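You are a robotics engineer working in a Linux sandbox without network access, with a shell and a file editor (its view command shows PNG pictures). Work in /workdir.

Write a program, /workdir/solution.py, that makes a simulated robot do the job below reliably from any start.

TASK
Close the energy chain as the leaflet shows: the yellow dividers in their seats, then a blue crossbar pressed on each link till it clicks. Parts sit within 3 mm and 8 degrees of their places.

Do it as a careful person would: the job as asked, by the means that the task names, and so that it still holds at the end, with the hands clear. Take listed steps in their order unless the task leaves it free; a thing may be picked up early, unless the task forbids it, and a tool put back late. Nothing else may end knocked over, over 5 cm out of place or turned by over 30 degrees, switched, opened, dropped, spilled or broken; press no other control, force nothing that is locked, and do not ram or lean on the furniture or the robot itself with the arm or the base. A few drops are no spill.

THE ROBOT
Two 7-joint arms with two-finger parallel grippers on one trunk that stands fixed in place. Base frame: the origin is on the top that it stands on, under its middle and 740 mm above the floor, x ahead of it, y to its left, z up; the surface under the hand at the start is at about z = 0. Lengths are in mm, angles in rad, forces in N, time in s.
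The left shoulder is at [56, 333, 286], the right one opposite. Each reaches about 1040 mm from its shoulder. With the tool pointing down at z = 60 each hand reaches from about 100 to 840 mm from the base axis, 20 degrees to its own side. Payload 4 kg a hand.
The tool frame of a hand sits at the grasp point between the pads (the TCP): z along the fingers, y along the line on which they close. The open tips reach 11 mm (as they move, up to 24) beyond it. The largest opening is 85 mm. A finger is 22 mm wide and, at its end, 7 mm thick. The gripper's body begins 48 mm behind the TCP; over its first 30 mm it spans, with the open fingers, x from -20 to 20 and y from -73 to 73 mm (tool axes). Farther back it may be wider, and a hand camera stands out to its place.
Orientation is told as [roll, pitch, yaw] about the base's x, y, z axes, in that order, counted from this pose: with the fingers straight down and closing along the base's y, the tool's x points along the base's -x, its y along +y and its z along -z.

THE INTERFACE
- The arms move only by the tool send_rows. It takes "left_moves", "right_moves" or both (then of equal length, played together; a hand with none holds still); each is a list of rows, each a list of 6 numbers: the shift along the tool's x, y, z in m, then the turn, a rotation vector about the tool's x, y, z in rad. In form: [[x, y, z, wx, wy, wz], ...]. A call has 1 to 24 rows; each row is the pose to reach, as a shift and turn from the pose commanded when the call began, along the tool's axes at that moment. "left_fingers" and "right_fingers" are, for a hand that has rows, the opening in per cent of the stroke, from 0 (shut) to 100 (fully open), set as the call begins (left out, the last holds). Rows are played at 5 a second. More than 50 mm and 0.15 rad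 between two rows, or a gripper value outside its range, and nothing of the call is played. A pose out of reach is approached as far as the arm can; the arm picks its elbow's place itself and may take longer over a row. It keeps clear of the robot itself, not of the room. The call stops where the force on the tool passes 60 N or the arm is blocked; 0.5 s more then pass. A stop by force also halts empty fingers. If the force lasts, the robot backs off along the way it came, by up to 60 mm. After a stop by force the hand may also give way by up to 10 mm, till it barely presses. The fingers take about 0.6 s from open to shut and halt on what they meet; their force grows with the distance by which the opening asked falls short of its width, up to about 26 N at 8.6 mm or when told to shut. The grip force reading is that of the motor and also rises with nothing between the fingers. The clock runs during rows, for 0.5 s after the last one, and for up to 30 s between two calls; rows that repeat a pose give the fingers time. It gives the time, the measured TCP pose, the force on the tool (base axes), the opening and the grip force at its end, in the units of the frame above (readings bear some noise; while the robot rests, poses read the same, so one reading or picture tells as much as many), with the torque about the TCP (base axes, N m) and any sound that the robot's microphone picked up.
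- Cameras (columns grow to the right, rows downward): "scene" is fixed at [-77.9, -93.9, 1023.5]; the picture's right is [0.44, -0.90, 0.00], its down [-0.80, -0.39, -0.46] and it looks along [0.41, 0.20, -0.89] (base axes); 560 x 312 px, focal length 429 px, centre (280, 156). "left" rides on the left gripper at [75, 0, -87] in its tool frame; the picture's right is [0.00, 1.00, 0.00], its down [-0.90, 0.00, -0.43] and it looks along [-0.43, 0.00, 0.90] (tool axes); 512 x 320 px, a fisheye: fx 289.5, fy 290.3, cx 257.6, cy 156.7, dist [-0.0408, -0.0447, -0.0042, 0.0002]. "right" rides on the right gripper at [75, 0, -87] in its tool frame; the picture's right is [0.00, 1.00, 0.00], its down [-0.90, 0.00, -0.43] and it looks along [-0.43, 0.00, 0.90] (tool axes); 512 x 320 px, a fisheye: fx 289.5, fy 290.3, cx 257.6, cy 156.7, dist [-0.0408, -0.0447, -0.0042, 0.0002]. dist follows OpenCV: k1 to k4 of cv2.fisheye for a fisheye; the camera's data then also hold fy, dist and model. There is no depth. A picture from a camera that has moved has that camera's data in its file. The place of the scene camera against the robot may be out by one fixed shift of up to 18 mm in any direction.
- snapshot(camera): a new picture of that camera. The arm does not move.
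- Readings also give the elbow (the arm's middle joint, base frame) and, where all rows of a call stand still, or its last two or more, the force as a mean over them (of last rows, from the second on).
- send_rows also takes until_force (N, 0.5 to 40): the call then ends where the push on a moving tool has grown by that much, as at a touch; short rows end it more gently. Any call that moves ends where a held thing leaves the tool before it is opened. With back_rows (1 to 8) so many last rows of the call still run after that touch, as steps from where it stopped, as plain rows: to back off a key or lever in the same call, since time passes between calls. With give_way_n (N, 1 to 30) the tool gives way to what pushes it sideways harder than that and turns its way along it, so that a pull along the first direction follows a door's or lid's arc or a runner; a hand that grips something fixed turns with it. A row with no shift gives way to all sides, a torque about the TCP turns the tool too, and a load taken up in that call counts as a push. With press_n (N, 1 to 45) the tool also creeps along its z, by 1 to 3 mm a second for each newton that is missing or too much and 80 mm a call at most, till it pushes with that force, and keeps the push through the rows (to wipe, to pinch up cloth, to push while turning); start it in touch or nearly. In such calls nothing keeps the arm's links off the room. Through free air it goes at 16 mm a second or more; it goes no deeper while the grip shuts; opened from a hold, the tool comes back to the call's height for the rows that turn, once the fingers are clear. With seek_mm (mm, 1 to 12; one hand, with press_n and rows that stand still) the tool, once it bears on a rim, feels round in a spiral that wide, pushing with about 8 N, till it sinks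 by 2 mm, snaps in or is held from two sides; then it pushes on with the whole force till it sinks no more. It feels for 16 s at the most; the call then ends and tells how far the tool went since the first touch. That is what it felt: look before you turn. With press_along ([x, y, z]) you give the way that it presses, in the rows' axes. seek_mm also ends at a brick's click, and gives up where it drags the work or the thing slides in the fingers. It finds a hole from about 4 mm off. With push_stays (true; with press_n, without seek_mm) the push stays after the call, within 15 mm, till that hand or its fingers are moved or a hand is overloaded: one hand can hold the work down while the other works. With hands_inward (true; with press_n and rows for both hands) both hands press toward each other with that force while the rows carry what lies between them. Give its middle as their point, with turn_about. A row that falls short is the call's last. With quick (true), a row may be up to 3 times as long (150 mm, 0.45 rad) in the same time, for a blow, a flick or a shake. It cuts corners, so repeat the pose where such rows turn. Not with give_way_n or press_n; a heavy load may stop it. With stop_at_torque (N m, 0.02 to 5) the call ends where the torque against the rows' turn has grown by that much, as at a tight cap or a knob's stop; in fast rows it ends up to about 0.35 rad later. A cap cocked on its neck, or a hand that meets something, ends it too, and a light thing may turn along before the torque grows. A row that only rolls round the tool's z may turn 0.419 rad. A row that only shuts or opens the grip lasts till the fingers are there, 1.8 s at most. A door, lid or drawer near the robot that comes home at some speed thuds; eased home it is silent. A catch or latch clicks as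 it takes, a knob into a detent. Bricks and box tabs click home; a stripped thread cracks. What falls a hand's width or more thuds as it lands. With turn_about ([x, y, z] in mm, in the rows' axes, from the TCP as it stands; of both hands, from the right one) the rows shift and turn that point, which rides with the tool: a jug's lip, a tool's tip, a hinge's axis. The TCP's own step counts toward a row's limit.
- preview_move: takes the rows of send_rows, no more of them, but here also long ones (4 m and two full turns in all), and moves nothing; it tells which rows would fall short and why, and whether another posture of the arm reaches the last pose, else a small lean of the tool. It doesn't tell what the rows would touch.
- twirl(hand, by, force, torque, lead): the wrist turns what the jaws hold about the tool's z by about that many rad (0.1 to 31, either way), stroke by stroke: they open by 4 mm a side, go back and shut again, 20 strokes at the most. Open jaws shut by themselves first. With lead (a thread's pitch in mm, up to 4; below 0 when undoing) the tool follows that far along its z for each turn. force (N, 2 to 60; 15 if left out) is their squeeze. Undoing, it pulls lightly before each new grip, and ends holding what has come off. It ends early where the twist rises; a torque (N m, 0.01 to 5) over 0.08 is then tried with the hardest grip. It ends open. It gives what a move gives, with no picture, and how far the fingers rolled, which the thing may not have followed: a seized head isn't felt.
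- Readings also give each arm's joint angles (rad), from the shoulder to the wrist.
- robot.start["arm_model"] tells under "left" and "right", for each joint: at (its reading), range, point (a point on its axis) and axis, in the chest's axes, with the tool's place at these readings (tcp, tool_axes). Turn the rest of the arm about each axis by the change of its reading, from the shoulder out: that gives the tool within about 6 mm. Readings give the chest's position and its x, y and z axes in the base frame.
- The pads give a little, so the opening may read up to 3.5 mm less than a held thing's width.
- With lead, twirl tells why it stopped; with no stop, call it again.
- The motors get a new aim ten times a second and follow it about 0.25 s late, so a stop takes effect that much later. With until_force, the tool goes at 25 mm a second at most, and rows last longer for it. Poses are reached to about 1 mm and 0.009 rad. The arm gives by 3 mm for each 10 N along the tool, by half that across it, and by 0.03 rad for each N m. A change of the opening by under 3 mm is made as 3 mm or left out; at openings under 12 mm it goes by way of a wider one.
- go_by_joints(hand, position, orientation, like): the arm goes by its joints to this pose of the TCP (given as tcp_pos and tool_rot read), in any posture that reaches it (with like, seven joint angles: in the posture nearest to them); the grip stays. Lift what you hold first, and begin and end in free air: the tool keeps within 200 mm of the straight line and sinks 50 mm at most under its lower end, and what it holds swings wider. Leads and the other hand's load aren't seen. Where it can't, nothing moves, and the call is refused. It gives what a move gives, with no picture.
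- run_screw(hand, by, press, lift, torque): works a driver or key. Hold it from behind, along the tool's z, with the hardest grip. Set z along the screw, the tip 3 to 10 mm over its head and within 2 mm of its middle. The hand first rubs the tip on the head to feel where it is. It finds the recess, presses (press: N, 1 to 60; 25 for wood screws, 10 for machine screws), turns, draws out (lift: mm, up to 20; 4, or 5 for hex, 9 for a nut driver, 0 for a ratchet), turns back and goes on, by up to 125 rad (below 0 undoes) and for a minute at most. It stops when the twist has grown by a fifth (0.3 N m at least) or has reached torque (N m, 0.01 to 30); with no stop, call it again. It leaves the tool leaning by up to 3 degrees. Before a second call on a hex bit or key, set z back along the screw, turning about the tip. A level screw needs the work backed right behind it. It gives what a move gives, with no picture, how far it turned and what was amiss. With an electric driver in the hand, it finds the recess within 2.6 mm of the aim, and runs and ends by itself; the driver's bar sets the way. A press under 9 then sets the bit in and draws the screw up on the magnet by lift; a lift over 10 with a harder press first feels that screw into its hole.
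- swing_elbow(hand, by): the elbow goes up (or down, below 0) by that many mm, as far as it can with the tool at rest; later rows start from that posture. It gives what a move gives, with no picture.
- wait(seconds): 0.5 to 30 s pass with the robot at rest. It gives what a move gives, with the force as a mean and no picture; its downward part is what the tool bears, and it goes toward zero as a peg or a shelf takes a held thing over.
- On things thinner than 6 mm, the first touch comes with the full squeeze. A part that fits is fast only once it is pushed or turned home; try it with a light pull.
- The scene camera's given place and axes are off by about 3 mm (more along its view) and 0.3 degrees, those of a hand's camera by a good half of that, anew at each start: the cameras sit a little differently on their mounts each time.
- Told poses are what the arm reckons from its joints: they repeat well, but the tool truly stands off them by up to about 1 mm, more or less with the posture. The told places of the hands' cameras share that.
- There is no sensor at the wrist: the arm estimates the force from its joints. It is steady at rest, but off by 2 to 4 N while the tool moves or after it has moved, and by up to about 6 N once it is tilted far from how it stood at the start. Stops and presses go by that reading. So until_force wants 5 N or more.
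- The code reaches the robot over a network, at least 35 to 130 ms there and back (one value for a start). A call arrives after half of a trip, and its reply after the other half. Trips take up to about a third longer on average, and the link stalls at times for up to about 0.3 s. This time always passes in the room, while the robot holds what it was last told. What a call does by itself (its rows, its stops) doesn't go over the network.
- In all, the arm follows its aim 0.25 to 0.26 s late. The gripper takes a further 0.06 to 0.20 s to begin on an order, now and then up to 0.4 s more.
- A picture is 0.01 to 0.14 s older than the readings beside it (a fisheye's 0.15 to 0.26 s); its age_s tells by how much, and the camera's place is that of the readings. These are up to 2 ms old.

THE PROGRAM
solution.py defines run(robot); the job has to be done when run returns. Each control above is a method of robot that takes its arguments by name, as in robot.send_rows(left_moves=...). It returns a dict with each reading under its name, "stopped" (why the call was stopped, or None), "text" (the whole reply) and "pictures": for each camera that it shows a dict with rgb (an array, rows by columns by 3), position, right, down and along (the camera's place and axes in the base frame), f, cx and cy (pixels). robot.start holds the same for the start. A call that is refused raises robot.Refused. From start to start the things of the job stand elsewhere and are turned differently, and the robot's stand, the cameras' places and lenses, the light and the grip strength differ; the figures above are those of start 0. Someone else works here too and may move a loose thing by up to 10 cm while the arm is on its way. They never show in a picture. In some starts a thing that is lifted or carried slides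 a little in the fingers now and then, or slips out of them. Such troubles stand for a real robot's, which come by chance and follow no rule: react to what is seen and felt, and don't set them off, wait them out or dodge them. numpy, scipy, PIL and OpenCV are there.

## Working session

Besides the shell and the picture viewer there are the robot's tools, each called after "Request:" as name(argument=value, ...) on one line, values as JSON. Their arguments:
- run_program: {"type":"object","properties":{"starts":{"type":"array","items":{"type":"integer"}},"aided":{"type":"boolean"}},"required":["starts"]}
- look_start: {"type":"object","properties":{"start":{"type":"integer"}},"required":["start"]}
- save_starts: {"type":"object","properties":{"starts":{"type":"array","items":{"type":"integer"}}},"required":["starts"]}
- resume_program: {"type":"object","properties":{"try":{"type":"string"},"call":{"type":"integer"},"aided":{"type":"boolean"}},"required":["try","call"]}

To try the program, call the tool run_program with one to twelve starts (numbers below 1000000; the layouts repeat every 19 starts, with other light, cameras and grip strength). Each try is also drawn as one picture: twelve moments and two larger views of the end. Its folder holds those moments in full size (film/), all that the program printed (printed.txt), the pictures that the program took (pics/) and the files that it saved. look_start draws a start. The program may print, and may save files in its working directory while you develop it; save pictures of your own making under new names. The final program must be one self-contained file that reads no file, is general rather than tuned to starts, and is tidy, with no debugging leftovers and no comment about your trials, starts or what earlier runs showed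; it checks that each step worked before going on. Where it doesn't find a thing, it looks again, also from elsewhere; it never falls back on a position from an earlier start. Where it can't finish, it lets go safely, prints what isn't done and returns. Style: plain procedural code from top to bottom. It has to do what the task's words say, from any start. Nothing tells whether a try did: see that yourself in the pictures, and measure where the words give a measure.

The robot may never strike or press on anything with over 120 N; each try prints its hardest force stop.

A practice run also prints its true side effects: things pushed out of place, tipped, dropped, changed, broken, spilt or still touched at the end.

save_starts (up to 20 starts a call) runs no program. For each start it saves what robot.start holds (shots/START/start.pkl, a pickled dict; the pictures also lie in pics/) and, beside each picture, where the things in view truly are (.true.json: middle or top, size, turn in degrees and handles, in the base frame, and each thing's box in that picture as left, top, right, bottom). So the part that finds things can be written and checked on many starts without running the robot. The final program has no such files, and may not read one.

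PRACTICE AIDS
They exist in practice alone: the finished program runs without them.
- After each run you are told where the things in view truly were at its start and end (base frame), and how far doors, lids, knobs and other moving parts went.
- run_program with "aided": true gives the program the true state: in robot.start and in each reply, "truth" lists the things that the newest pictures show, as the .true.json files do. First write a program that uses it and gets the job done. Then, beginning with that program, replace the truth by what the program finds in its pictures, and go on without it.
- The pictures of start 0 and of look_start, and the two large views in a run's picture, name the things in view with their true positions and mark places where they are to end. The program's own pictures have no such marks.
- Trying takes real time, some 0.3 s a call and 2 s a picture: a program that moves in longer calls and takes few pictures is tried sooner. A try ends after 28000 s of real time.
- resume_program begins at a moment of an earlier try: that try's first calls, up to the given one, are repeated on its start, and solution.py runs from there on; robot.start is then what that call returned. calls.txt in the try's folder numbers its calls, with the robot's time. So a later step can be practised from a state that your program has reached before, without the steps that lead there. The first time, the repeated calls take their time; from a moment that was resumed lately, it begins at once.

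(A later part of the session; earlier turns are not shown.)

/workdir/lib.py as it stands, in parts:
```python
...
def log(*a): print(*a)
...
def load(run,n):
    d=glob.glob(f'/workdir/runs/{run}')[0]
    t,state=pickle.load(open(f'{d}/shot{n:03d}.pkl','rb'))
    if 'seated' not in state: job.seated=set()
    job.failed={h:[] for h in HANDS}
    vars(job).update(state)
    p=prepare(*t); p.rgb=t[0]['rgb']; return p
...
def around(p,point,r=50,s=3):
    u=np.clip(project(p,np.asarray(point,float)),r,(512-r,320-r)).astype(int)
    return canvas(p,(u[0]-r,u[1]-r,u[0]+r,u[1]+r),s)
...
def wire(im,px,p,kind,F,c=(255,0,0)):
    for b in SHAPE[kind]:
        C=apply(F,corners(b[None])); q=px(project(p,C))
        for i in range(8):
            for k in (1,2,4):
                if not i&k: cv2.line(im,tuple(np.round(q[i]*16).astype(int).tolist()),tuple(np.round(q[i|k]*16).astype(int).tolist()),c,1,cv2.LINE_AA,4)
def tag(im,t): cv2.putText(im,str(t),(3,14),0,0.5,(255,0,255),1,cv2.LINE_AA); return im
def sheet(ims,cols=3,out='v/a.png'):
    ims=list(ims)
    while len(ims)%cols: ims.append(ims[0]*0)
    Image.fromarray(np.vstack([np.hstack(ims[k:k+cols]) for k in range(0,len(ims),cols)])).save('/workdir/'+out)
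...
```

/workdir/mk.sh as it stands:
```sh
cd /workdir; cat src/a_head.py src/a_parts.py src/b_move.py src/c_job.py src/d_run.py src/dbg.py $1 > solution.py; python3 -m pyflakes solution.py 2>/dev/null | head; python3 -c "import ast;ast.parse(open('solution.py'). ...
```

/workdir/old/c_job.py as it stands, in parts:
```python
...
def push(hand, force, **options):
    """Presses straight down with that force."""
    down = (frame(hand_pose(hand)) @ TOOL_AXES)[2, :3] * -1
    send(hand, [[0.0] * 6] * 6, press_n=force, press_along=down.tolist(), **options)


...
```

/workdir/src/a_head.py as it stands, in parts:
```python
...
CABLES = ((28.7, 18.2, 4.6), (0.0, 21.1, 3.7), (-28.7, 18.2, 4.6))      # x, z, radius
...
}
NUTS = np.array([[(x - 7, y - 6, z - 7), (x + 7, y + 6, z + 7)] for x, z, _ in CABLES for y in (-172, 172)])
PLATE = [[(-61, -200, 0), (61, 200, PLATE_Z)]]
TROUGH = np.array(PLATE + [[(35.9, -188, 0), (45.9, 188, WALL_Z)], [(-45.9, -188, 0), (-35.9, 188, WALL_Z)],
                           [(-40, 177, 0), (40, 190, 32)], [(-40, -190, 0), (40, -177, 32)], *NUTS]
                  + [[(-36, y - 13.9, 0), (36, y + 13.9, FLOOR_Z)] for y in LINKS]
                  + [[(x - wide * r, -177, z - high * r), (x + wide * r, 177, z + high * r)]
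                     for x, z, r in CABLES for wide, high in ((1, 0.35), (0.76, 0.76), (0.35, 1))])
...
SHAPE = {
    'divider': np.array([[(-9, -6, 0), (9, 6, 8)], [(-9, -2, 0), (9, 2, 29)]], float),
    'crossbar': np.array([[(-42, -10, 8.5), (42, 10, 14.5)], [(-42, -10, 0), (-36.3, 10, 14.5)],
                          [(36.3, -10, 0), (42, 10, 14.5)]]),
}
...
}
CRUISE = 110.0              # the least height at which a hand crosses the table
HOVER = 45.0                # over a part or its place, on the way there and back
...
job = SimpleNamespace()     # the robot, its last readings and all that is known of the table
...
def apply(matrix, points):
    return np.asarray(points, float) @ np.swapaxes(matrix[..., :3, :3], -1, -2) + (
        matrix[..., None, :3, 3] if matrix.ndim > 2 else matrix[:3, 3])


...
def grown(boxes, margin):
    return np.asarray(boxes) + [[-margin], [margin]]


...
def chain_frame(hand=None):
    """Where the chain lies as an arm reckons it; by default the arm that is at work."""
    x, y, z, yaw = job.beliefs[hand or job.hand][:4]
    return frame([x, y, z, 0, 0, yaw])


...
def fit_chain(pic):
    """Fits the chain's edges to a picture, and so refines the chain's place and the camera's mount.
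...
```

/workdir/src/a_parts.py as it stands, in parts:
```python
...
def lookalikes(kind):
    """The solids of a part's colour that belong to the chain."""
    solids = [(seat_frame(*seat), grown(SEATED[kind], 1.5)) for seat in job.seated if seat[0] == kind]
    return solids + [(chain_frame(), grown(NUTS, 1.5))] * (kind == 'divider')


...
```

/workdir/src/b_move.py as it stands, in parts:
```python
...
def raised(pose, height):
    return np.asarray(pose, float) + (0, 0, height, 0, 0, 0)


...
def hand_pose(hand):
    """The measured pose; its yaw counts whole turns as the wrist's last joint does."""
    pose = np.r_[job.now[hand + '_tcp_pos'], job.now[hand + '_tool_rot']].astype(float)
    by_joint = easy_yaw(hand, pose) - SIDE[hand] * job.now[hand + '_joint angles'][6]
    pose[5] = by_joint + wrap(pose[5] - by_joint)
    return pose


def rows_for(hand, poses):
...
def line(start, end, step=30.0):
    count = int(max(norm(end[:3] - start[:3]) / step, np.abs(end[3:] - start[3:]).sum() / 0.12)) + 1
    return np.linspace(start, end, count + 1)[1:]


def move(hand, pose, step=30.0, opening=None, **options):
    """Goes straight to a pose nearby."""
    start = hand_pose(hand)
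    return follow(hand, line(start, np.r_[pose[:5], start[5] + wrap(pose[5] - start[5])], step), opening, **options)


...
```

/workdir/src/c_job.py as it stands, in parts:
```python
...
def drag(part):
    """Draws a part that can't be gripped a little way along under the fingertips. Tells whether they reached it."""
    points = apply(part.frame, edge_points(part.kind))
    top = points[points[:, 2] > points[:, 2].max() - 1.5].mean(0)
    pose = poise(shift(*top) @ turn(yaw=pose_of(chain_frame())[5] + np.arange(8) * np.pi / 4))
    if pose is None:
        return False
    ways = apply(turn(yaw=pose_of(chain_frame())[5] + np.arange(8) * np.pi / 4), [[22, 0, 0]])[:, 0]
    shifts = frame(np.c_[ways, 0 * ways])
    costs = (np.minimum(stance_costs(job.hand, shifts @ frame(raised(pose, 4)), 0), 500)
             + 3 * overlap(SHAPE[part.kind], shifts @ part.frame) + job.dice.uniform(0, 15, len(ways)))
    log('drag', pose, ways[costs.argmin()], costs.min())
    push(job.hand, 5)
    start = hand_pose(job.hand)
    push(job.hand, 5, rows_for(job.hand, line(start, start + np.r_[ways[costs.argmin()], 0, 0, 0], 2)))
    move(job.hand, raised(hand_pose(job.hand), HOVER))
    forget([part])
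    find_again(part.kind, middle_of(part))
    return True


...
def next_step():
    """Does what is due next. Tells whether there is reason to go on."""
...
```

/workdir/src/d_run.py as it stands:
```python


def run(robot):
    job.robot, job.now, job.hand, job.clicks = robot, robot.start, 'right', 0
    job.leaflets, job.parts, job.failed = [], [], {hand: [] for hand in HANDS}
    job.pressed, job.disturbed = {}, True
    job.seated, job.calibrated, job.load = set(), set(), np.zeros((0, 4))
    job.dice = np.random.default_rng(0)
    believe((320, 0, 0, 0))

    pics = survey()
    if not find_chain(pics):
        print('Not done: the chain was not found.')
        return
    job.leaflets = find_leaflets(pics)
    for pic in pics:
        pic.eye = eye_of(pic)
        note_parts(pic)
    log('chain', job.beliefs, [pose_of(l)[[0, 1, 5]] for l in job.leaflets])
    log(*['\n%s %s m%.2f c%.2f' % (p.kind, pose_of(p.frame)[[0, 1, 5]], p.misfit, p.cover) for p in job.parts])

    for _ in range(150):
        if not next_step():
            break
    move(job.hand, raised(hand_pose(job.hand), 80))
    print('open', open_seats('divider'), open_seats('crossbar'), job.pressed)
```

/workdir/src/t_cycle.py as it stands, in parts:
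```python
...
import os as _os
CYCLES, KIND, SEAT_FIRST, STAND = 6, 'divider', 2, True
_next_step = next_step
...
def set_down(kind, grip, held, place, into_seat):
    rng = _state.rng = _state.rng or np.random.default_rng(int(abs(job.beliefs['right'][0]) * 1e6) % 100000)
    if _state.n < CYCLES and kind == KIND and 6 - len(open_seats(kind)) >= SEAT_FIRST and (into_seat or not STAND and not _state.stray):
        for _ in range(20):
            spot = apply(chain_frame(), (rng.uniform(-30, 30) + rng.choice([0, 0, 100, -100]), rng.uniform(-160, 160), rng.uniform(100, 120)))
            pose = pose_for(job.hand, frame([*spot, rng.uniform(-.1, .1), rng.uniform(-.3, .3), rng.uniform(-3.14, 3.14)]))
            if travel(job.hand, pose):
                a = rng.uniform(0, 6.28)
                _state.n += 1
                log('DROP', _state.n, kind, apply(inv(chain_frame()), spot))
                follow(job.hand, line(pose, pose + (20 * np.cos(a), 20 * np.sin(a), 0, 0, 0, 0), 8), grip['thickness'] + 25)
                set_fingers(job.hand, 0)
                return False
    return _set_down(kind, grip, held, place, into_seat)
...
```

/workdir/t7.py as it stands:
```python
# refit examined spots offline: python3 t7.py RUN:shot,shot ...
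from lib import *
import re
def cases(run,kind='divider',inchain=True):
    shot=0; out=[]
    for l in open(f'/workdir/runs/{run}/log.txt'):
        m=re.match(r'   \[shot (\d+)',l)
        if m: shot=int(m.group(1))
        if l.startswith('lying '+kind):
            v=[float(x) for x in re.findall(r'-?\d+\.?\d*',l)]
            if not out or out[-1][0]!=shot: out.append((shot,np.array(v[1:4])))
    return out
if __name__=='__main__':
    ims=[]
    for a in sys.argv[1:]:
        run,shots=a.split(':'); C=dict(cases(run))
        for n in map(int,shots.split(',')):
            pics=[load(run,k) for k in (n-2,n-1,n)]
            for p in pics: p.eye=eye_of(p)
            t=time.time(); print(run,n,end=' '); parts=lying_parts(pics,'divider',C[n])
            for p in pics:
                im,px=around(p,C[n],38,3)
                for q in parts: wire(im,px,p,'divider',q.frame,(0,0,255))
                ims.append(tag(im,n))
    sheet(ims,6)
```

View /workdir/v/a.png

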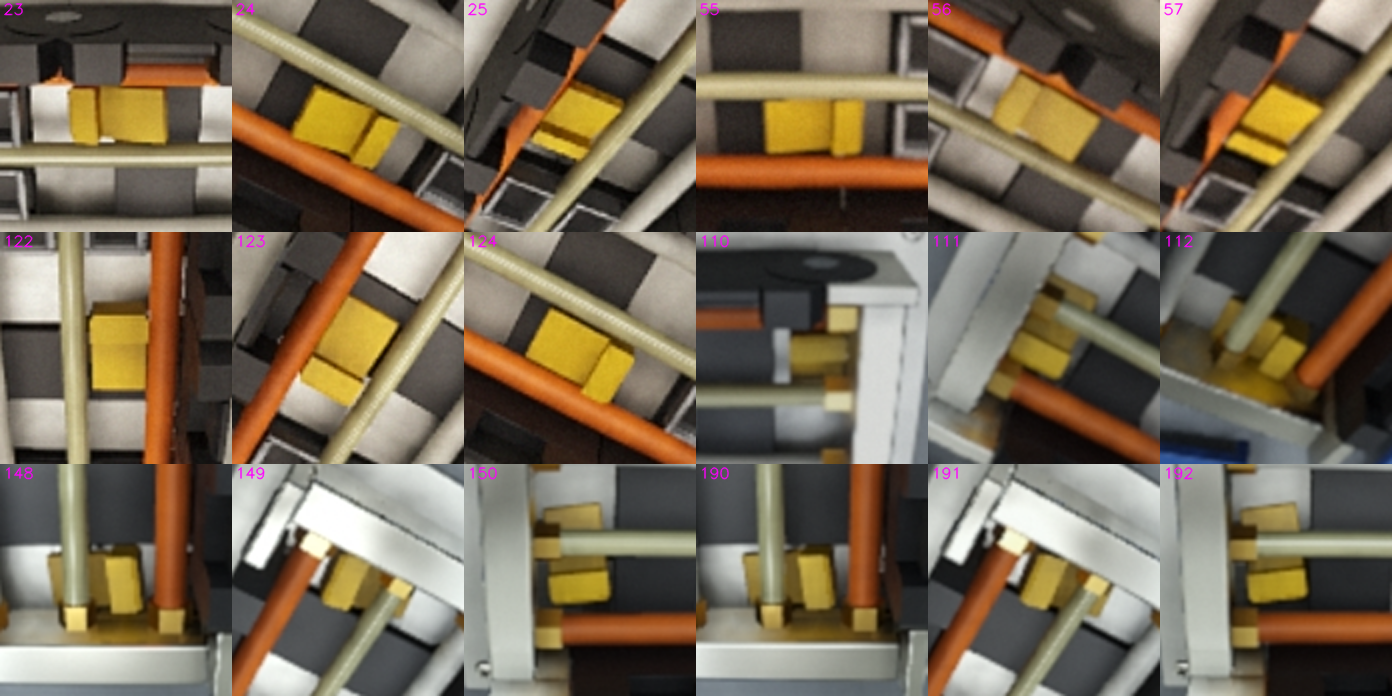

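```bash
cd /workdir && cat > t6.py <<'E'
from lib import *
ims=[]
N=np.array([[(x - r-0.5, y - 4, z - r-0.5), (x + r+0.5, y + 4, z + r+0.5)] for x, z, r in CABLES for y in (-172, 172)])
SHAPE['n']=None
def show(run,k,y):
    p=load(run,k); del SHAPE['n']; 
for run,k,y in (('016_start15',148,-172),('016_start15',149,-172),('016_start15',150,-172),('016_start15',110,-172),('014_start1',59,-172),('014_start1',60,-172),('015_start14',30,172),('015_start14',31,172)):
    SHAPE.pop('n',None); p=load(run,k); C=fit_chain(p); C=chain_frame(p.hand) if C is None else C
    im,px=around(p,apply(C,(5,y,18)),58,3)
    SHAPE['n']=N; wire(im,px,p,'n',C,(0,0,255))
    SHAPE['n']=TROUGH[3:5]; wire(im,px,p,'n',C,(255,0,0))
    ims.append(tag(im,k))
sheet(ims,4)
E
python3 t6.py
```

```text
(no output)
```

View /workdir/v/a.png

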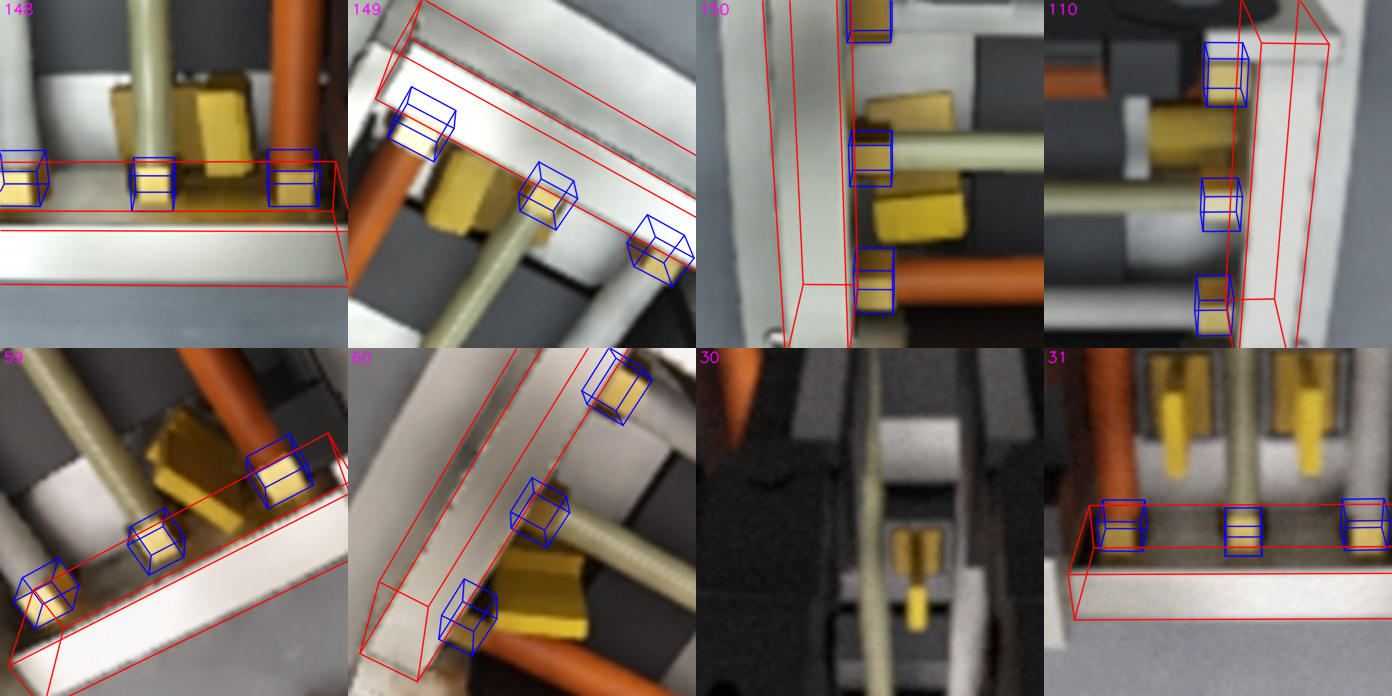

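```bash
cd /workdir && cat > ed.py <<'E'
def sub(f,a,b):
    s=open('/workdir/src/'+f).read(); assert s.count(a)==1,(f,a,s.count(a)); open('/workdir/src/'+f,'w').write(s.replace(a,b))
E
python3 - <<'E'
import sys; sys.path.insert(0,'/workdir')
from ed import sub
sub('a_head.py',"NUTS = np.array([[(x - 7, y - 6, z - 7), (x + 7, y + 6, z + 7)] for x, z, _ in CABLES for y in (-172, 172)])",
"NUTS = np.array([[(x - r, y - 4.5, z - r), (x + r, y + 4.5, z + r)] for x, z, r in CABLES for y in (-172.5, 172.5)])")
sub('a_parts.py',"grown(NUTS, 1.5)","grown(NUTS, 2.5)")
sub('c_job.py','''    log('drag', pose, ways[costs.argmin()], costs.min())
    push(job.hand, 5)
    start = hand_pose(job.hand)
    push(job.hand, 5, rows_for(job.hand, line(start, start + np.r_[ways[costs.argmin()], 0, 0, 0], 2)))
    move(job.hand, raised(hand_pose(job.hand), HOVER))
''','''    way = np.r_[ways[costs.argmin()], 0, 0, 0]
    log('drag', pose, way, costs.min())
    push(job.hand, 5)
    push(job.hand, 5, rows_for(job.hand, line(hand_pose(job.hand), hand_pose(job.hand) + way, 2)))
    move(job.hand, raised(hand_pose(job.hand) - way / 3, 3), 3)
    move(job.hand, raised(hand_pose(job.hand), HOVER), 8)
''')
sub('a_head.py',"CRUISE = 110.0 ","PATIENCE = 40               # steps in a row that may pass without one more part in its seat\nCRUISE = 110.0 ")
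sub('d_run.py','''    for _ in range(150):
        if not next_step():
            break
''','''    most, idle = 0, 0
    while idle < PATIENCE and next_step():
        idle = 0 if len(job.seated) > most else idle + 1
        most = max(most, len(job.seated))
''')
s=open('/workdir/src/t_cycle.py').read()
s=s.replace("6, 'divider', 2, True","5, 'crossbar', 1, True\nPATIENCE = 24").replace("rng.choice([0, 0, 100, -100])","rng.choice([0, 0, 0, 110, -110])").replace("rng.uniform(100, 120)","rng.uniform(100, 130)")
open('/workdir/src/t_cycle.py','w').write(s)
E
python3 t7.py 016_start15:112,150,192,126 014_start1:61 | cut -c1-200; sh mk.sh src/t_cycle.py
```

```text
016_start15 112 lying divider 439 [275.27 -61.15  14.38] (array([274.99, -64.36,  32.79,  -2.72,  -0.01,   0.18]), 1.0609907026645544, 0.8813559322033898, 0.9365079365079365)
lying divider 33 [255.46 -58.75   9.94] (array([255.63, -83.59,  10.89,  -2.18,   1.3 ,  -0.62]), 0.2587476936052575, 0.9487179487179487, 0.15476190476190477)
016_start15 150 lying divider 474 [273.84 -57.92  15.92] (array([269.91, -49.36,  12.35,   1.47,  -0.04,   0.16]), 0.9416316423987333, 0.9805194805194806, 0.6111111111111112)
016_start15 192 lying divider 472 [273.41 -57.05  15.66] (array([279.08, -56.03,  11.92,  -1.49,   0.06,   1.69]), 0.877135742019406, 0.9179487179487179, 0.7738095238095238)
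016_start15 126 lying divider 486 [274.5  -61.05  17.31] (array([276.27, -68.33,  32.89,   2.55,   0.02,  -2.84]), 1.0764716953519784, 0.9401709401709402, 0.9285714285714286)
014_start1 61 lying divider 436 [324.88  -5.6   15.87] (array([324.44,  -7.23,   4.91,  -0.04,  -0.01,  -1.09]), 0.7394611370128502, 0.9828326180257511, 0.9246031746031746)
```

Request:
run_program(starts=[17,18])

```text
start 17: the program ran to its end; ended at 1591 s after 979 calls; force stops 0; side effects: none; picture: runs/017_start17/film.png
truly, at the start (base frame, mm): chain divider middle [417.0, 261.0, 15.0], turned 4.0 degrees; chain divider middle [191.0, 158.0, 15.0], turned -172.0 degrees; chain divider middle [196.0, 296.0, 15.0], turned 39.0 degrees; chain divider middle [177.0, -159.0, 15.0], turned 12.0 degrees; chain divider middle [424.0, 387.0, 15.0], turned -143.0 degrees; chain divider middle [462.0, -3.0, 15.0], turned 62.0 degrees; crossbar middle [260.0, 423.0, 8.0], turned -170.0 degrees; crossbar middle [137.0, 214.0, 8.0], turned 153.0 degrees; crossbar middle [441.0, 172.0, 8.0], turned -105.0 degrees; crossbar middle [124.0, 73.0, 8.0], turned 47.0 degrees; crossbar middle [384.0, -111.0, 8.0], turned 60.0 degrees; crossbar middle [437.0, 58.0, 8.0], turned -115.0 degrees; thumb nut middle [475.0, 683.0, 10.0], turned -90.0 degrees; thumb nut middle [475.0, 743.0, 10.0], turned -90.0 degrees; cone dish middle [375.0, 576.0, 11.0], turned -90.0 degrees; cone dish middle [510.0, 576.0, 11.0], turned -90.0 degrees
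truly, at the end (base frame, mm): 
open [] [1, 2, 3, 4, 5] {0: True}

start 18: the program ran to its end; ended at 1331 s after 827 calls; force stops 0; side effects: none; picture: runs/017_start18/film.png
truly, at the start (base frame, mm): chain divider middle [184.0, 155.0, 15.0], turned 89.0 degrees; chain divider middle [208.0, -9.0, 15.0], turned 135.0 degrees; chain divider middle [166.0, 296.0, 15.0], turned 59.0 degrees; chain divider middle [220.0, -184.0, 15.0], turned 105.0 degrees; chain divider middle [347.0, 401.0, 15.0], turned -28.0 degrees; chain divider middle [180.0, 84.0, 15.0], turned -124.0 degrees; crossbar middle [438.0, 366.0, 8.0], turned -144.0 degrees; crossbar middle [458.0, 152.0, 8.0], turned -80.0 degrees; crossbar middle [334.0, -88.0, 8.0], turned -77.0 degrees; crossbar middle [466.0, 101.0, 8.0], turned -88.0 degrees; crossbar middle [114.0, -2.0, 8.0], turned -103.0 degrees; crossbar middle [477.0, -120.0, 8.0], turned 180.0 degrees; cone dish middle [510.0, 576.0, 11.0], turned -90.0 degrees; cone dish middle [375.0, 576.0, 11.0], turned -90.0 degrees; energy chain leaflet middle [629.0, 155.0, 133.0], turned -90.0 degrees; tension spring middle [380.0, -205.0, 12.0], turned -90.0 degrees
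truly, at the end (base frame, mm): chain divider middle [324.0, 292.0, 28.0], turned 90.0 degrees; chain divider middle [296.0, 182.0, 28.0], turned 90.0 degrees; chain divider middle [297.0, 293.0, 28.0], turned 90.0 degrees; chain divider middle [324.0, 72.0, 28.0], turned -90.0 degrees; chain divider middle [323.0, 182.0, 28.0], turned -90.0 degrees; crossbar middle [310.0, 18.0, 43.0], turned -90.0 degrees; crossbar middle [310.0, 238.0, 43.0], turned -90.0 degrees; crossbar middle [310.0, 128.0, 43.0], turned 90.0 degrees; crossbar middle [310.0, 293.0, 43.0], turned -90.0 degrees; crossbar middle [310.0, 182.0, 43.0], turned 90.0 degrees; crossbar middle [310.0, 73.0, 43.0], turned -90.0 degrees; spacer bush middle [310.0, -205.0, 8.0], turned -90.0 degrees; spacer bush middle [255.0, -205.0, 8.0], turned -90.0 degrees; tension spring middle [380.0, -205.0, 12.0], turned -90.0 degrees; steel tension disc middle [403.0, -423.0, 38.0], turned -90.0 degrees; steel tension disc middle [403.0, -359.0, 38.0], turned -90.0 degrees
open [] [] {0: True, 1: True, 2: True, 3: True, 4: True, 5: True}
```

```bash
cd /workdir; sh mk.sh; python3 ev2.py 017_start17 017_start18 | cut -c1-190 | grep -v "th4 c0 w4 seat rel ok$"
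```

```text
== 017_start17

  @27 d(175,-160,0 r0.0 p-0.0) L lean-0.0 sk0.0 th4 c0 w4 seat rel ok ok ok ok ok ok ok ok ok ok ok ok ok
  @36 c(436,58,0 r0.0 p-0.0) L lean-0.0 sk0.0 th20 c0 w20 seat rel ok P-1/1
  @39 c(440,171,0 r0.0 p-0.0) L lean-0.0 sk0.0 th20 c0 w20 seat
DROP1 LOST s
  @46 c(329,165,29 r0.2 p0.6) L lean0.1 sk0.0 th20 c15 w20 put(z8 r0.0 p0.2) rel ok ok ok ok ok ok ok ok
  @55 c(421,228,-0 r-0.1 p0.0) L lean-0.0 sk0.0 th20 c0 w20 seat
DROP2 LOST s
  @62 c(327,59,31 r0.3 p0.6) L lean0.4 sk0.0 th20 c15 w20 put(z8 r0.0 p0.2) rel ok ok ok ok NOSIT@71[0.05, -1.47, 1.71, 0.81, 0.5] NOSIT@71[-0.24, -0.41, 1.35, 0.81, 0.5] ok ok
  @74 d(321,73,14 r0.3 p-0.0) L lean-0.0 sk0.0 th18 c15 w18 put(z5 r0.2 p-0.0) rel
  @82 c(420,158,-0 r0.1 p0.0) L lean0.0 sk0.0 th20 c0 w20 seat
DROP3 LOST s
  @89 c(316,84,46 r2.1 p0.5) L lean-0.3 sk0.0 th14 c15 w15 put(z42 r0.0 p1.6) rel ok ok ok ok ok ok ok ok
  @98 c(383,-111,-0 r0.0 p-0.0) L lean-0.0 sk0.0 th20 c0 w20 seat
DROP4 LOST s bad@105(n4611 m1.3 c0.9) s s s s s bad@123(n344 m1.7 c0.3) s s s s s s s s s
  @150 c(259,422,-0 r0.0 p-0.0) L lean0.3 sk0.0 th20 c0 w20 seat
DROP5 LOST s
  @157 c(307,20,37 r-2.8 p0.2) L lean-0.1 sk0.1 th7 c24 w6 MISS(z-0.2 w6 up3)
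  @161 c(307,20,38 r2.9 p-0.2) L lean0.2 sk0.1 th6 c21 w6 put(z14 r3.1 p-0.0) rel bad@166(n655 m1.5 c0.7) ok ok ok ok ok ok ok ok
  @170 c(194,156,13 r3.1 p-0.0) R lean0.6 sk0.0 th20 c15 w0 MISS(z0.2 w0 up-0) bad@174(n822 m2.0 c0.6)
  @174 c(224,247,14 r-3.1 p0.0) none DRAG bad@177(n1328 m1.0 c1.0) s
  @183 c(224,247,14 r3.0 p-0.0) none DRAG bad@186(n1270 m1.0 c1.0) s
  @192 c(224,246,14 r-3.0 p-0.0) none DRAG
  @195 c(225,246,14 r-3.1 p0.0) none DRAG
  @198 c(232,239,14 r-3.1 p0.0) none DRAG bad@201(n1255 m1.0 c1.0) bad@201(n108 m1.7 c0.3) s
  @207 c(232,239,15 r3.0 p0.0) none DRAG bad@210(n1273 m1.1 c1.0) bad@210(n111 m1.7 c0.3) s
== 017_start18

  @12 d(165,296,0 r0.0 p-0.0) R lean-0.1 sk0.0 th18 c15 w18 put(z0 r0.0 p-0.0) rel
  @17 d(194,295,-0 r-0.0 p-0.0) R lean-0.0 sk0.0 th4 c0
  @23 d(207,-5,0 r0.0 p-0.0) R lean-0.0 sk0.0 th4 c0 w4 seat seek2 rel ok
  @32 d(220,-182,0 r0.0 p-0.0) L lean-0.0 sk0.0 th4 c0 w4 seat rel ok ok ok ok ok ok ok ok ok ok ok ok ok
  @41 c(468,103,0 r0.0 p-0.0) L lean-0.0 sk0.0 th20 c0 w20 seat rel ok P-1/1
  @44 c(438,366,0 r0.0 p-0.0) L lean-0.0 sk0.0 th20 c0 w20 seat
DROP1 LOST s
  @51 c(410,223,0 r-0.0 p0.0) L lean0.0 sk0.0 th20 c0 w20 seat
DROP2 LOST s
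  @58 c(409,114,-0 r0.0 p0.0) L lean0.0 sk0.0 th20 c0 MISS(z-5.7 w35 up6)
  @62 c(459,151,0 r0.1 p-0.0) L lean-0.0 sk0.0 th20 c0 w20 seat
DROP3 LOST s
  @69 c(138,-7,0 r0.0 p-0.0) L lean-0.0 sk0.0 th20 c0 gone
  @73 c(114,-2,-1 r-0.0 p-0.0) L lean0.1 sk0.0 th20 c0 w20 seat
DROP4 LOST s bad@80(n3596 m1.1 c0.9)
  @80 c(308,49,36 r-3.0 p0.0) L lean-0.0 sk0.0 th20 c25 w20 put(z15 r3.1 p-0.0) rel ok ok ok ok ok ok ok ok
  @89 c(399,133,22 r3.1 p0.1) L lean-0.7 sk0.0 th20 c15 gone
  @93 c(425,225,14 r3.1 p-0.0) L lean-0.7 sk0.0 th20 c15 w20 put(z42 r0.5 p-1.6) rel
  @98 c(409,114,-0 r-0.0 p-0.0) R lean0.0 sk0.0 th20 c0 w20 seat
DROP5 LOST s
  @105 c(328,240,24 r-1.4 p-0.1) R lean0.1 sk0.1 th6 c19 w6 put(z10 r-1.6 p-0.0) rel NOSIT@112[-0.19, 0.37, 0.91, 0.78, 0.5] ok ok ok ok ok ok ok
  @117 c(198,156,9 r1.6 p0.0) R lean0.7 sk0.0 th14 c15 w15 put(z42 r0.5 p-1.6) rel
  @122 c(146,251,15 r-3.0 p-0.0) R lean-0.5 sk0.0 th20 c15 w20 put(z42 r0.5 p-1.6) rel
  @127 c(424,261,-0 r-0.0 p-0.0) L lean-0.0 sk0.0 th20 c0 w20 seat seat put(z0 r0.0 p-0.0) put(z0 r0.0 p-0.0) put(z0 r0.0 p-0.0) put(z0 r0.0 p-0.0) put(z0 r0.0 p-0.0) put(z0 r0.0 p-0.0) put(
  @134 c(424,260,-0 r-0.0 p-0.0) R lean0.0 sk0.0 th20 c0 w20 seat seat put(z0 r0.0 p-0.0) put(z0 r0.0 p-0.0) put(z0 r0.0 p-0.0) put(z0 r0.0 p-0.0) put(z0 r0.0 p-0.0) put(z0 r0.0 p-0.0) put(z
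  @141 c(425,224,41 r1.1 p-1.6) R lean1.1 sk0.0 th20 c0 gone bad@145(n203 m0.9 c0.6)
  @145 c(424,365,13 r-3.1 p0.0) L lean0.9 sk0.0 th20 c15 w20 put(z42 r0.5 p-1.6) rel
  @150 c(427,367,41 r-2.9 p1.6) L lean-1.0 sk0.0 th20 c0 w20 seat rel ok P-1/1
  @153 c(422,261,-0 r0.1 p0.0) L lean0.0 sk0.0 th20 c0 w20 seat rel ok P-0/1
  @156 c(335,-86,0 r0.0 p-0.0) L lean-0.0 sk0.0 th20 c0 w20 seat rel ok P-1/1
  @159 c(478,-121,0 r0.0 p-0.0) L lean-0.0 sk0.0 th20 c0 w20 seat rel ok P-0/1
  @162 c(193,156,42 r-1.1 p1.6) L lean-1.0 sk0.0 th20 c0 w20 seat rel ok P-1/1
```

```bash
cd /workdir && awk '/shot 117\]/,/shot 136\]/' runs/017_start18/log.txt | cut -c1-200 | grep -v "^place False" | head -70
```

```text
   [shot 117] right call 552 cpu 111.77
sits divider [([-0.5 , -0.31]), 0.44, 1.0, 0.5]
sits divider [([ 0.02, -1.03]), 0.46, 1.0, 0.5]
sits divider [([0.18, 1.17]), 0.46, 1.0, 0.5]
sits divider [([0.29, 0.91]), 0.43, 1.0, 0.5]
grip crossbar [197.7  155.57   9.04   1.55   0.    -1.58] right [35.55 -0.02  0.66 -1.6 ] 0.0 (14.5, 29.5, 15.) 382.39
   #554 send r t=861.8 n=8 {'fingers': 35} [190.9 113.   80.5] [-0.03, 0.66, -1.6] F [0.1 0.1 1.6] w 29.9 0.0  
   [shot 118] right call 555 cpu 117.55
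close look crossbar True [[([0., 0., 0., 0., 0., 0.]), 0.76, 0.96, 0.99]]
   #556 send r t=863.0 n=2  [190.4 113.6  60.9] [-0.02, 0.66, -1.59] F [ 1.2 -0.7  1.3] w 29.9 0.0  
   #557 send r t=864.8 n=5 {'l_force': 8} [190.5 113.6  35.2] [-0.02, 0.65, -1.59] F [-0.2  0.   1.6] w 29.9 0.0  
   #558 send r t=866.2 n=3 {'fingers': 0} [190.6 113.5  35.3] [-0.02, 0.65, -1.59] F [ 0.  -0.6  2.3] w 15.1 40.3  
closed 15.1 [-0.06 -0.22  0.39]
   #559 send r t=867.8 n=5  [190.9 113.4  80.4] [-0.03, 0.66, -1.6] F [0.3 0.2 1.5] w 15.1 40.1  
   #561 send r t=874.2 n=20  [164.2  53.6 124.3] [-0.01, -0.53, -0.38] F [-0.1 -1.  -0.7] w 15.1 39.9  
   #562 send r t=876.7 n=7  [168.6 148.6 129.9] [0.0, -0.92, -0.0] F [ 0.1 -0.9 -0.6] w 15.1 39.7  
   #563 send r t=877.9 n=3  [168.9 147.6 103.5] [0.0, -0.92, -0.0] F [0.  0.2 0.5] w 15.1 40.3  
   [shot 119] right call 564 cpu 119.34
in hand crossbar [([-0.54,  0.54, -0.84,  0.  , -0.  ,  0.  ]), 0.67, 0.92, 0.8]
   #565 send r t=879.0 n=2  [168.8 147.8 100.2] [0.0, -0.92, -0.0] F [-0.5 -0.5  2.2] w 15.1 40.0  
   #566 send r t=881.2 n=8 {'l_force': 8} [168.7 148.8  84.1] [-0.01, -0.92, 0.01] F [-1.3 -1.7  4.5] w 14.8 40.2  
short 0.02 [-0.05  0.63]
release crossbar [168.7  148.8   84.1   -0.01  -0.92   0.01] 14.8
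   #567 send r t=883.3 n=3 {'fingers': 48} [168.7 148.8  84.2] [-0.01, -0.91, 0.01] F [-0.7 -1.1 -0.2] w 40.8 0.0  
   #568 send r t=884.7 n=4  [169.2 148.2 126.4] [-0.01, -0.91, 0.01] F [-1.2 -2.   0. ] w 40.8 0.0  
   #570 send r t=887.4 n=9 {'fingers': 100} [194.5 146.2 122.2] [0.0, -0.01, -0.0] F [0.3 0.2 1.1] w 85.2 0.2  
   [shot 120] right call 571 cpu 119.62
   #573 send r t=892.4 n=20 {'fingers': 100} [194.8 144.6 121.2] [-0.0, -0.0, -2.49] F [-0.7  0.4  0.8] w 85.2 0.0  
   #574 send r t=893.4 n=2 {'fingers': 100} [195.1 145.6 122.5] [0.0, -0.01, -2.62] F [-0.1 -0.4 -0.3] w 85.2 0.0  
   [shot 121] right call 575 cpu 119.84
   #577 send r t=897.6 n=16 {'fingers': 100} [206.8 124.8 117.9] [-0.01, -0.3, 2.1] F [0.5 0.7 0.4] w 85.2 0.1  
   [shot 122] right call 578 cpu 120.06
lying crossbar 1390 [193.34 146.95  43.02] [([193.3 , 155.94,  42.01,  -1.1 ,   1.56,  -2.68]), 0.56, 1.0, 1.0]
lying crossbar 177 [141.39 212.84  11.32] [([146.05, 250.77,  14.83,  -3.01,  -0.02,  -1.8 ]), 0.52, 0.99, 1.0]
grip crossbar [146.05 250.77  14.83  -3.01  -0.02  -1.8 ] right [34.04 -0.14 -0.47  1.41] 0.0 (20., 35., 15.) 404.49
   #580 send r t=910.2 n=20 {'fingers': 41} [115.8 -22.6 170.1] [-0.06, -0.36, -2.0] F [-0.9 -0.1  0.3] w 35.5 0.0  
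   #581 send r t=914.8 n=20 {'fingers': 41} [229.3 102.8 169.1] [-0.13, -0.44, 0.44] F [-1.1  0.5 -0.6] w 35.5 0.0  
   #582 send r t=918.0 n=13 {'fingers': 41} [128.4 210.5  79.6] [-0.14, -0.47, 1.41] F [ 0.  -1.1  1.1] w 35.5 0.1  
   [shot 123] right call 583 cpu 127.86
close look crossbar True [[([-0.24, -0.13,  0.  ,  0.  ,  0.  , -0.  ]), 0.55, 1.0, 1.0], [([0., 0., 0., 0., 0., 0.]), 0.52, 0.99, 1.0]]
   #584 send r t=919.2 n=2  [130.9 210.   58.5] [-0.14, -0.47, 1.4] F [-0.4  0.5  1.6] w 35.5 0.0  
   #585 send r t=921.0 n=5 {'l_force': 8} [133.2 209.   34. ] [-0.14, -0.47, 1.4] F [ 0.4 -1.2  1.5] w 35.5 0.1  
   #586 send r t=922.7 n=3 {'fingers': 0} [133.2 209.1  34.1] [-0.14, -0.47, 1.4] F [ 0.5 -1.3  1.7] w 20.4 39.5  
closed 20.4 [ 0.2  -0.25 -0.1 ]
   #587 send r t=924.1 n=4  [128.  210.6  79.6] [-0.14, -0.47, 1.4] F [-0.9  1.4  0.2] w 20.4 39.5  
   #589 send r t=930.8 n=20  [168.8  55.7 249.9] [-0.09, 0.13, 0.24] F [-1.2  0.2 -0.3] w 20.4 40.0  
   #590 send r t=935.4 n=20  [360.5 272.6 251.1] [-0.0, 0.99, -1.4] F [-0.2 -2.1  2.1] w 20.4 39.1  
   #591 send r t=937.4 n=7  [425.4 276.6 131.6] [0.01, 1.07, -1.56] F [ 0.7 -1.1  2.9] w 20.4 39.7  
   #592 send r t=938.6 n=3  [424.5 276.8 105.6] [-0.01, 1.07, -1.58] F [ 1.1 -0.4  0.8] w 20.4 39.7  
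   [shot 124] right call 593 cpu 129.9
in hand crossbar [([ 2.25, -0.3 , -1.62,  0.  , -0.09,  0.  ]), 1.44, 0.81, 0.83]
   #594 send r t=939.8 n=2  [425.2 276.9 102. ] [0.01, 1.07, -1.56] F [ 1.  -1.5  1.9] w 20.4 39.8  
   #595 send r t=941.3 n=8 {'l_force': 8} [425.3 277.4 101.3] [0.01, 1.07, -1.56] F [ 1.7 -1.5  3.1] w 20.4 40.2 STOP ['stopped in row 4 (right hand): touch']
short 15.44 [0.45 0.44]
release crossbar [425.3  277.4  101.3    0.01   1.07  -1.56] 20.4
   #596 send r t=942.9 n=3 {'fingers': 55} [424.8 277.3 101.2] [0.01, 1.07, -1.56] F [ 1.6 -0.1  1.9] w 46.8 0.0  
   #597 send r t=944.1 n=3  [425.1 277.4 130. ] [0.01, 1.07, -1.56] F [ 1.  -0.1  1.2] w 46.8 0.0  
   #599 send r t=949.2 n=21  [ 380.5 -400.3  329.7] [-0.0, 0.0, -1.0] F [-2.  -0.3 -0.1] w 46.8 0.0  
   #601 send l t=953.2 n=15 {'fingers': 100} [425.3 305.5 121. ] [0.0, -0.0, 2.09] F [-0.3 -0.5 -0.8] w 85.2 0.0  
   [shot 125] left call 602 cpu 130.34
   #604 send l t=958.2 n=20 {'fingers': 100} [424.6 305.7 122.4] [0.0, 0.0, -1.69] F [-0.3 -0.2 -2. ] w 85.2 0.1  
   #605 send l t=959.3 n=2 {'fingers': 100} [424.3 304.7 122.4] [-0.01, 0.0, -1.58] F [-0.9 -0.8 -1.4] w 85.2 0.0  
   [shot 126] left call 606 cpu 130.55
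   #608 send l t=963.3 n=15 {'fingers': 100} [464.2 329.  107.4] [0.01, -0.6, -2.62] F [-0.8  0.  -0.7] w 85.2 0.1  
   [shot 127] left call 609 cpu 130.75
lying crossbar 1882 [424.34 268.81  12.  ] [([424.39, 260.82,  -0.4 ,  -0.03,  -0.  ,   1.57]), 0.33, 1.0, 1.0]
lying crossbar 1049 [431.32 350.61   7.86] [([422.98, 364.34,  13.63,  -3.11,  -0.  ,  -1.14]), 0.29, 1.0, 0.95]
grip crossbar [424.39 260.82  -0.4   -0.03  -0.     1.57] left [31.09 -0.03 -0.    1.57] 0.0 (20., 35., 0.) -4.83
   #611 send l t=971.7 n=20 {'fingers': 41} [438.  288.  110.5] [-0.03, -0.06, 1.77] F [-1.1  1.  -0.6] w 34.9 0.1  
   #612 send l t=973.3 n=5 {'fingers': 41} [422.7 260.3  75.8] [-0.02, 0.0, 1.57] F [ 0.1  0.1 -1.4] w 34.9 0.1  
```

```bash
cd /workdir && cat > t6.py <<'E'
from lib import *
from t7 import cases
ims=[]
for run,ns in (('017_start17',(105,166,174,177)),('017_start18',(80,122))):
    C=dict(cases(run,'crossbar'))
    for n in ns:
        for k in (n-2,n-1,n):
            p=load(run,k)
            ims.append(tag(around(p,C[n],116,1)[0],k))
sheet(ims,6)
E
python3 t6.py
```

```text
(no output)
```

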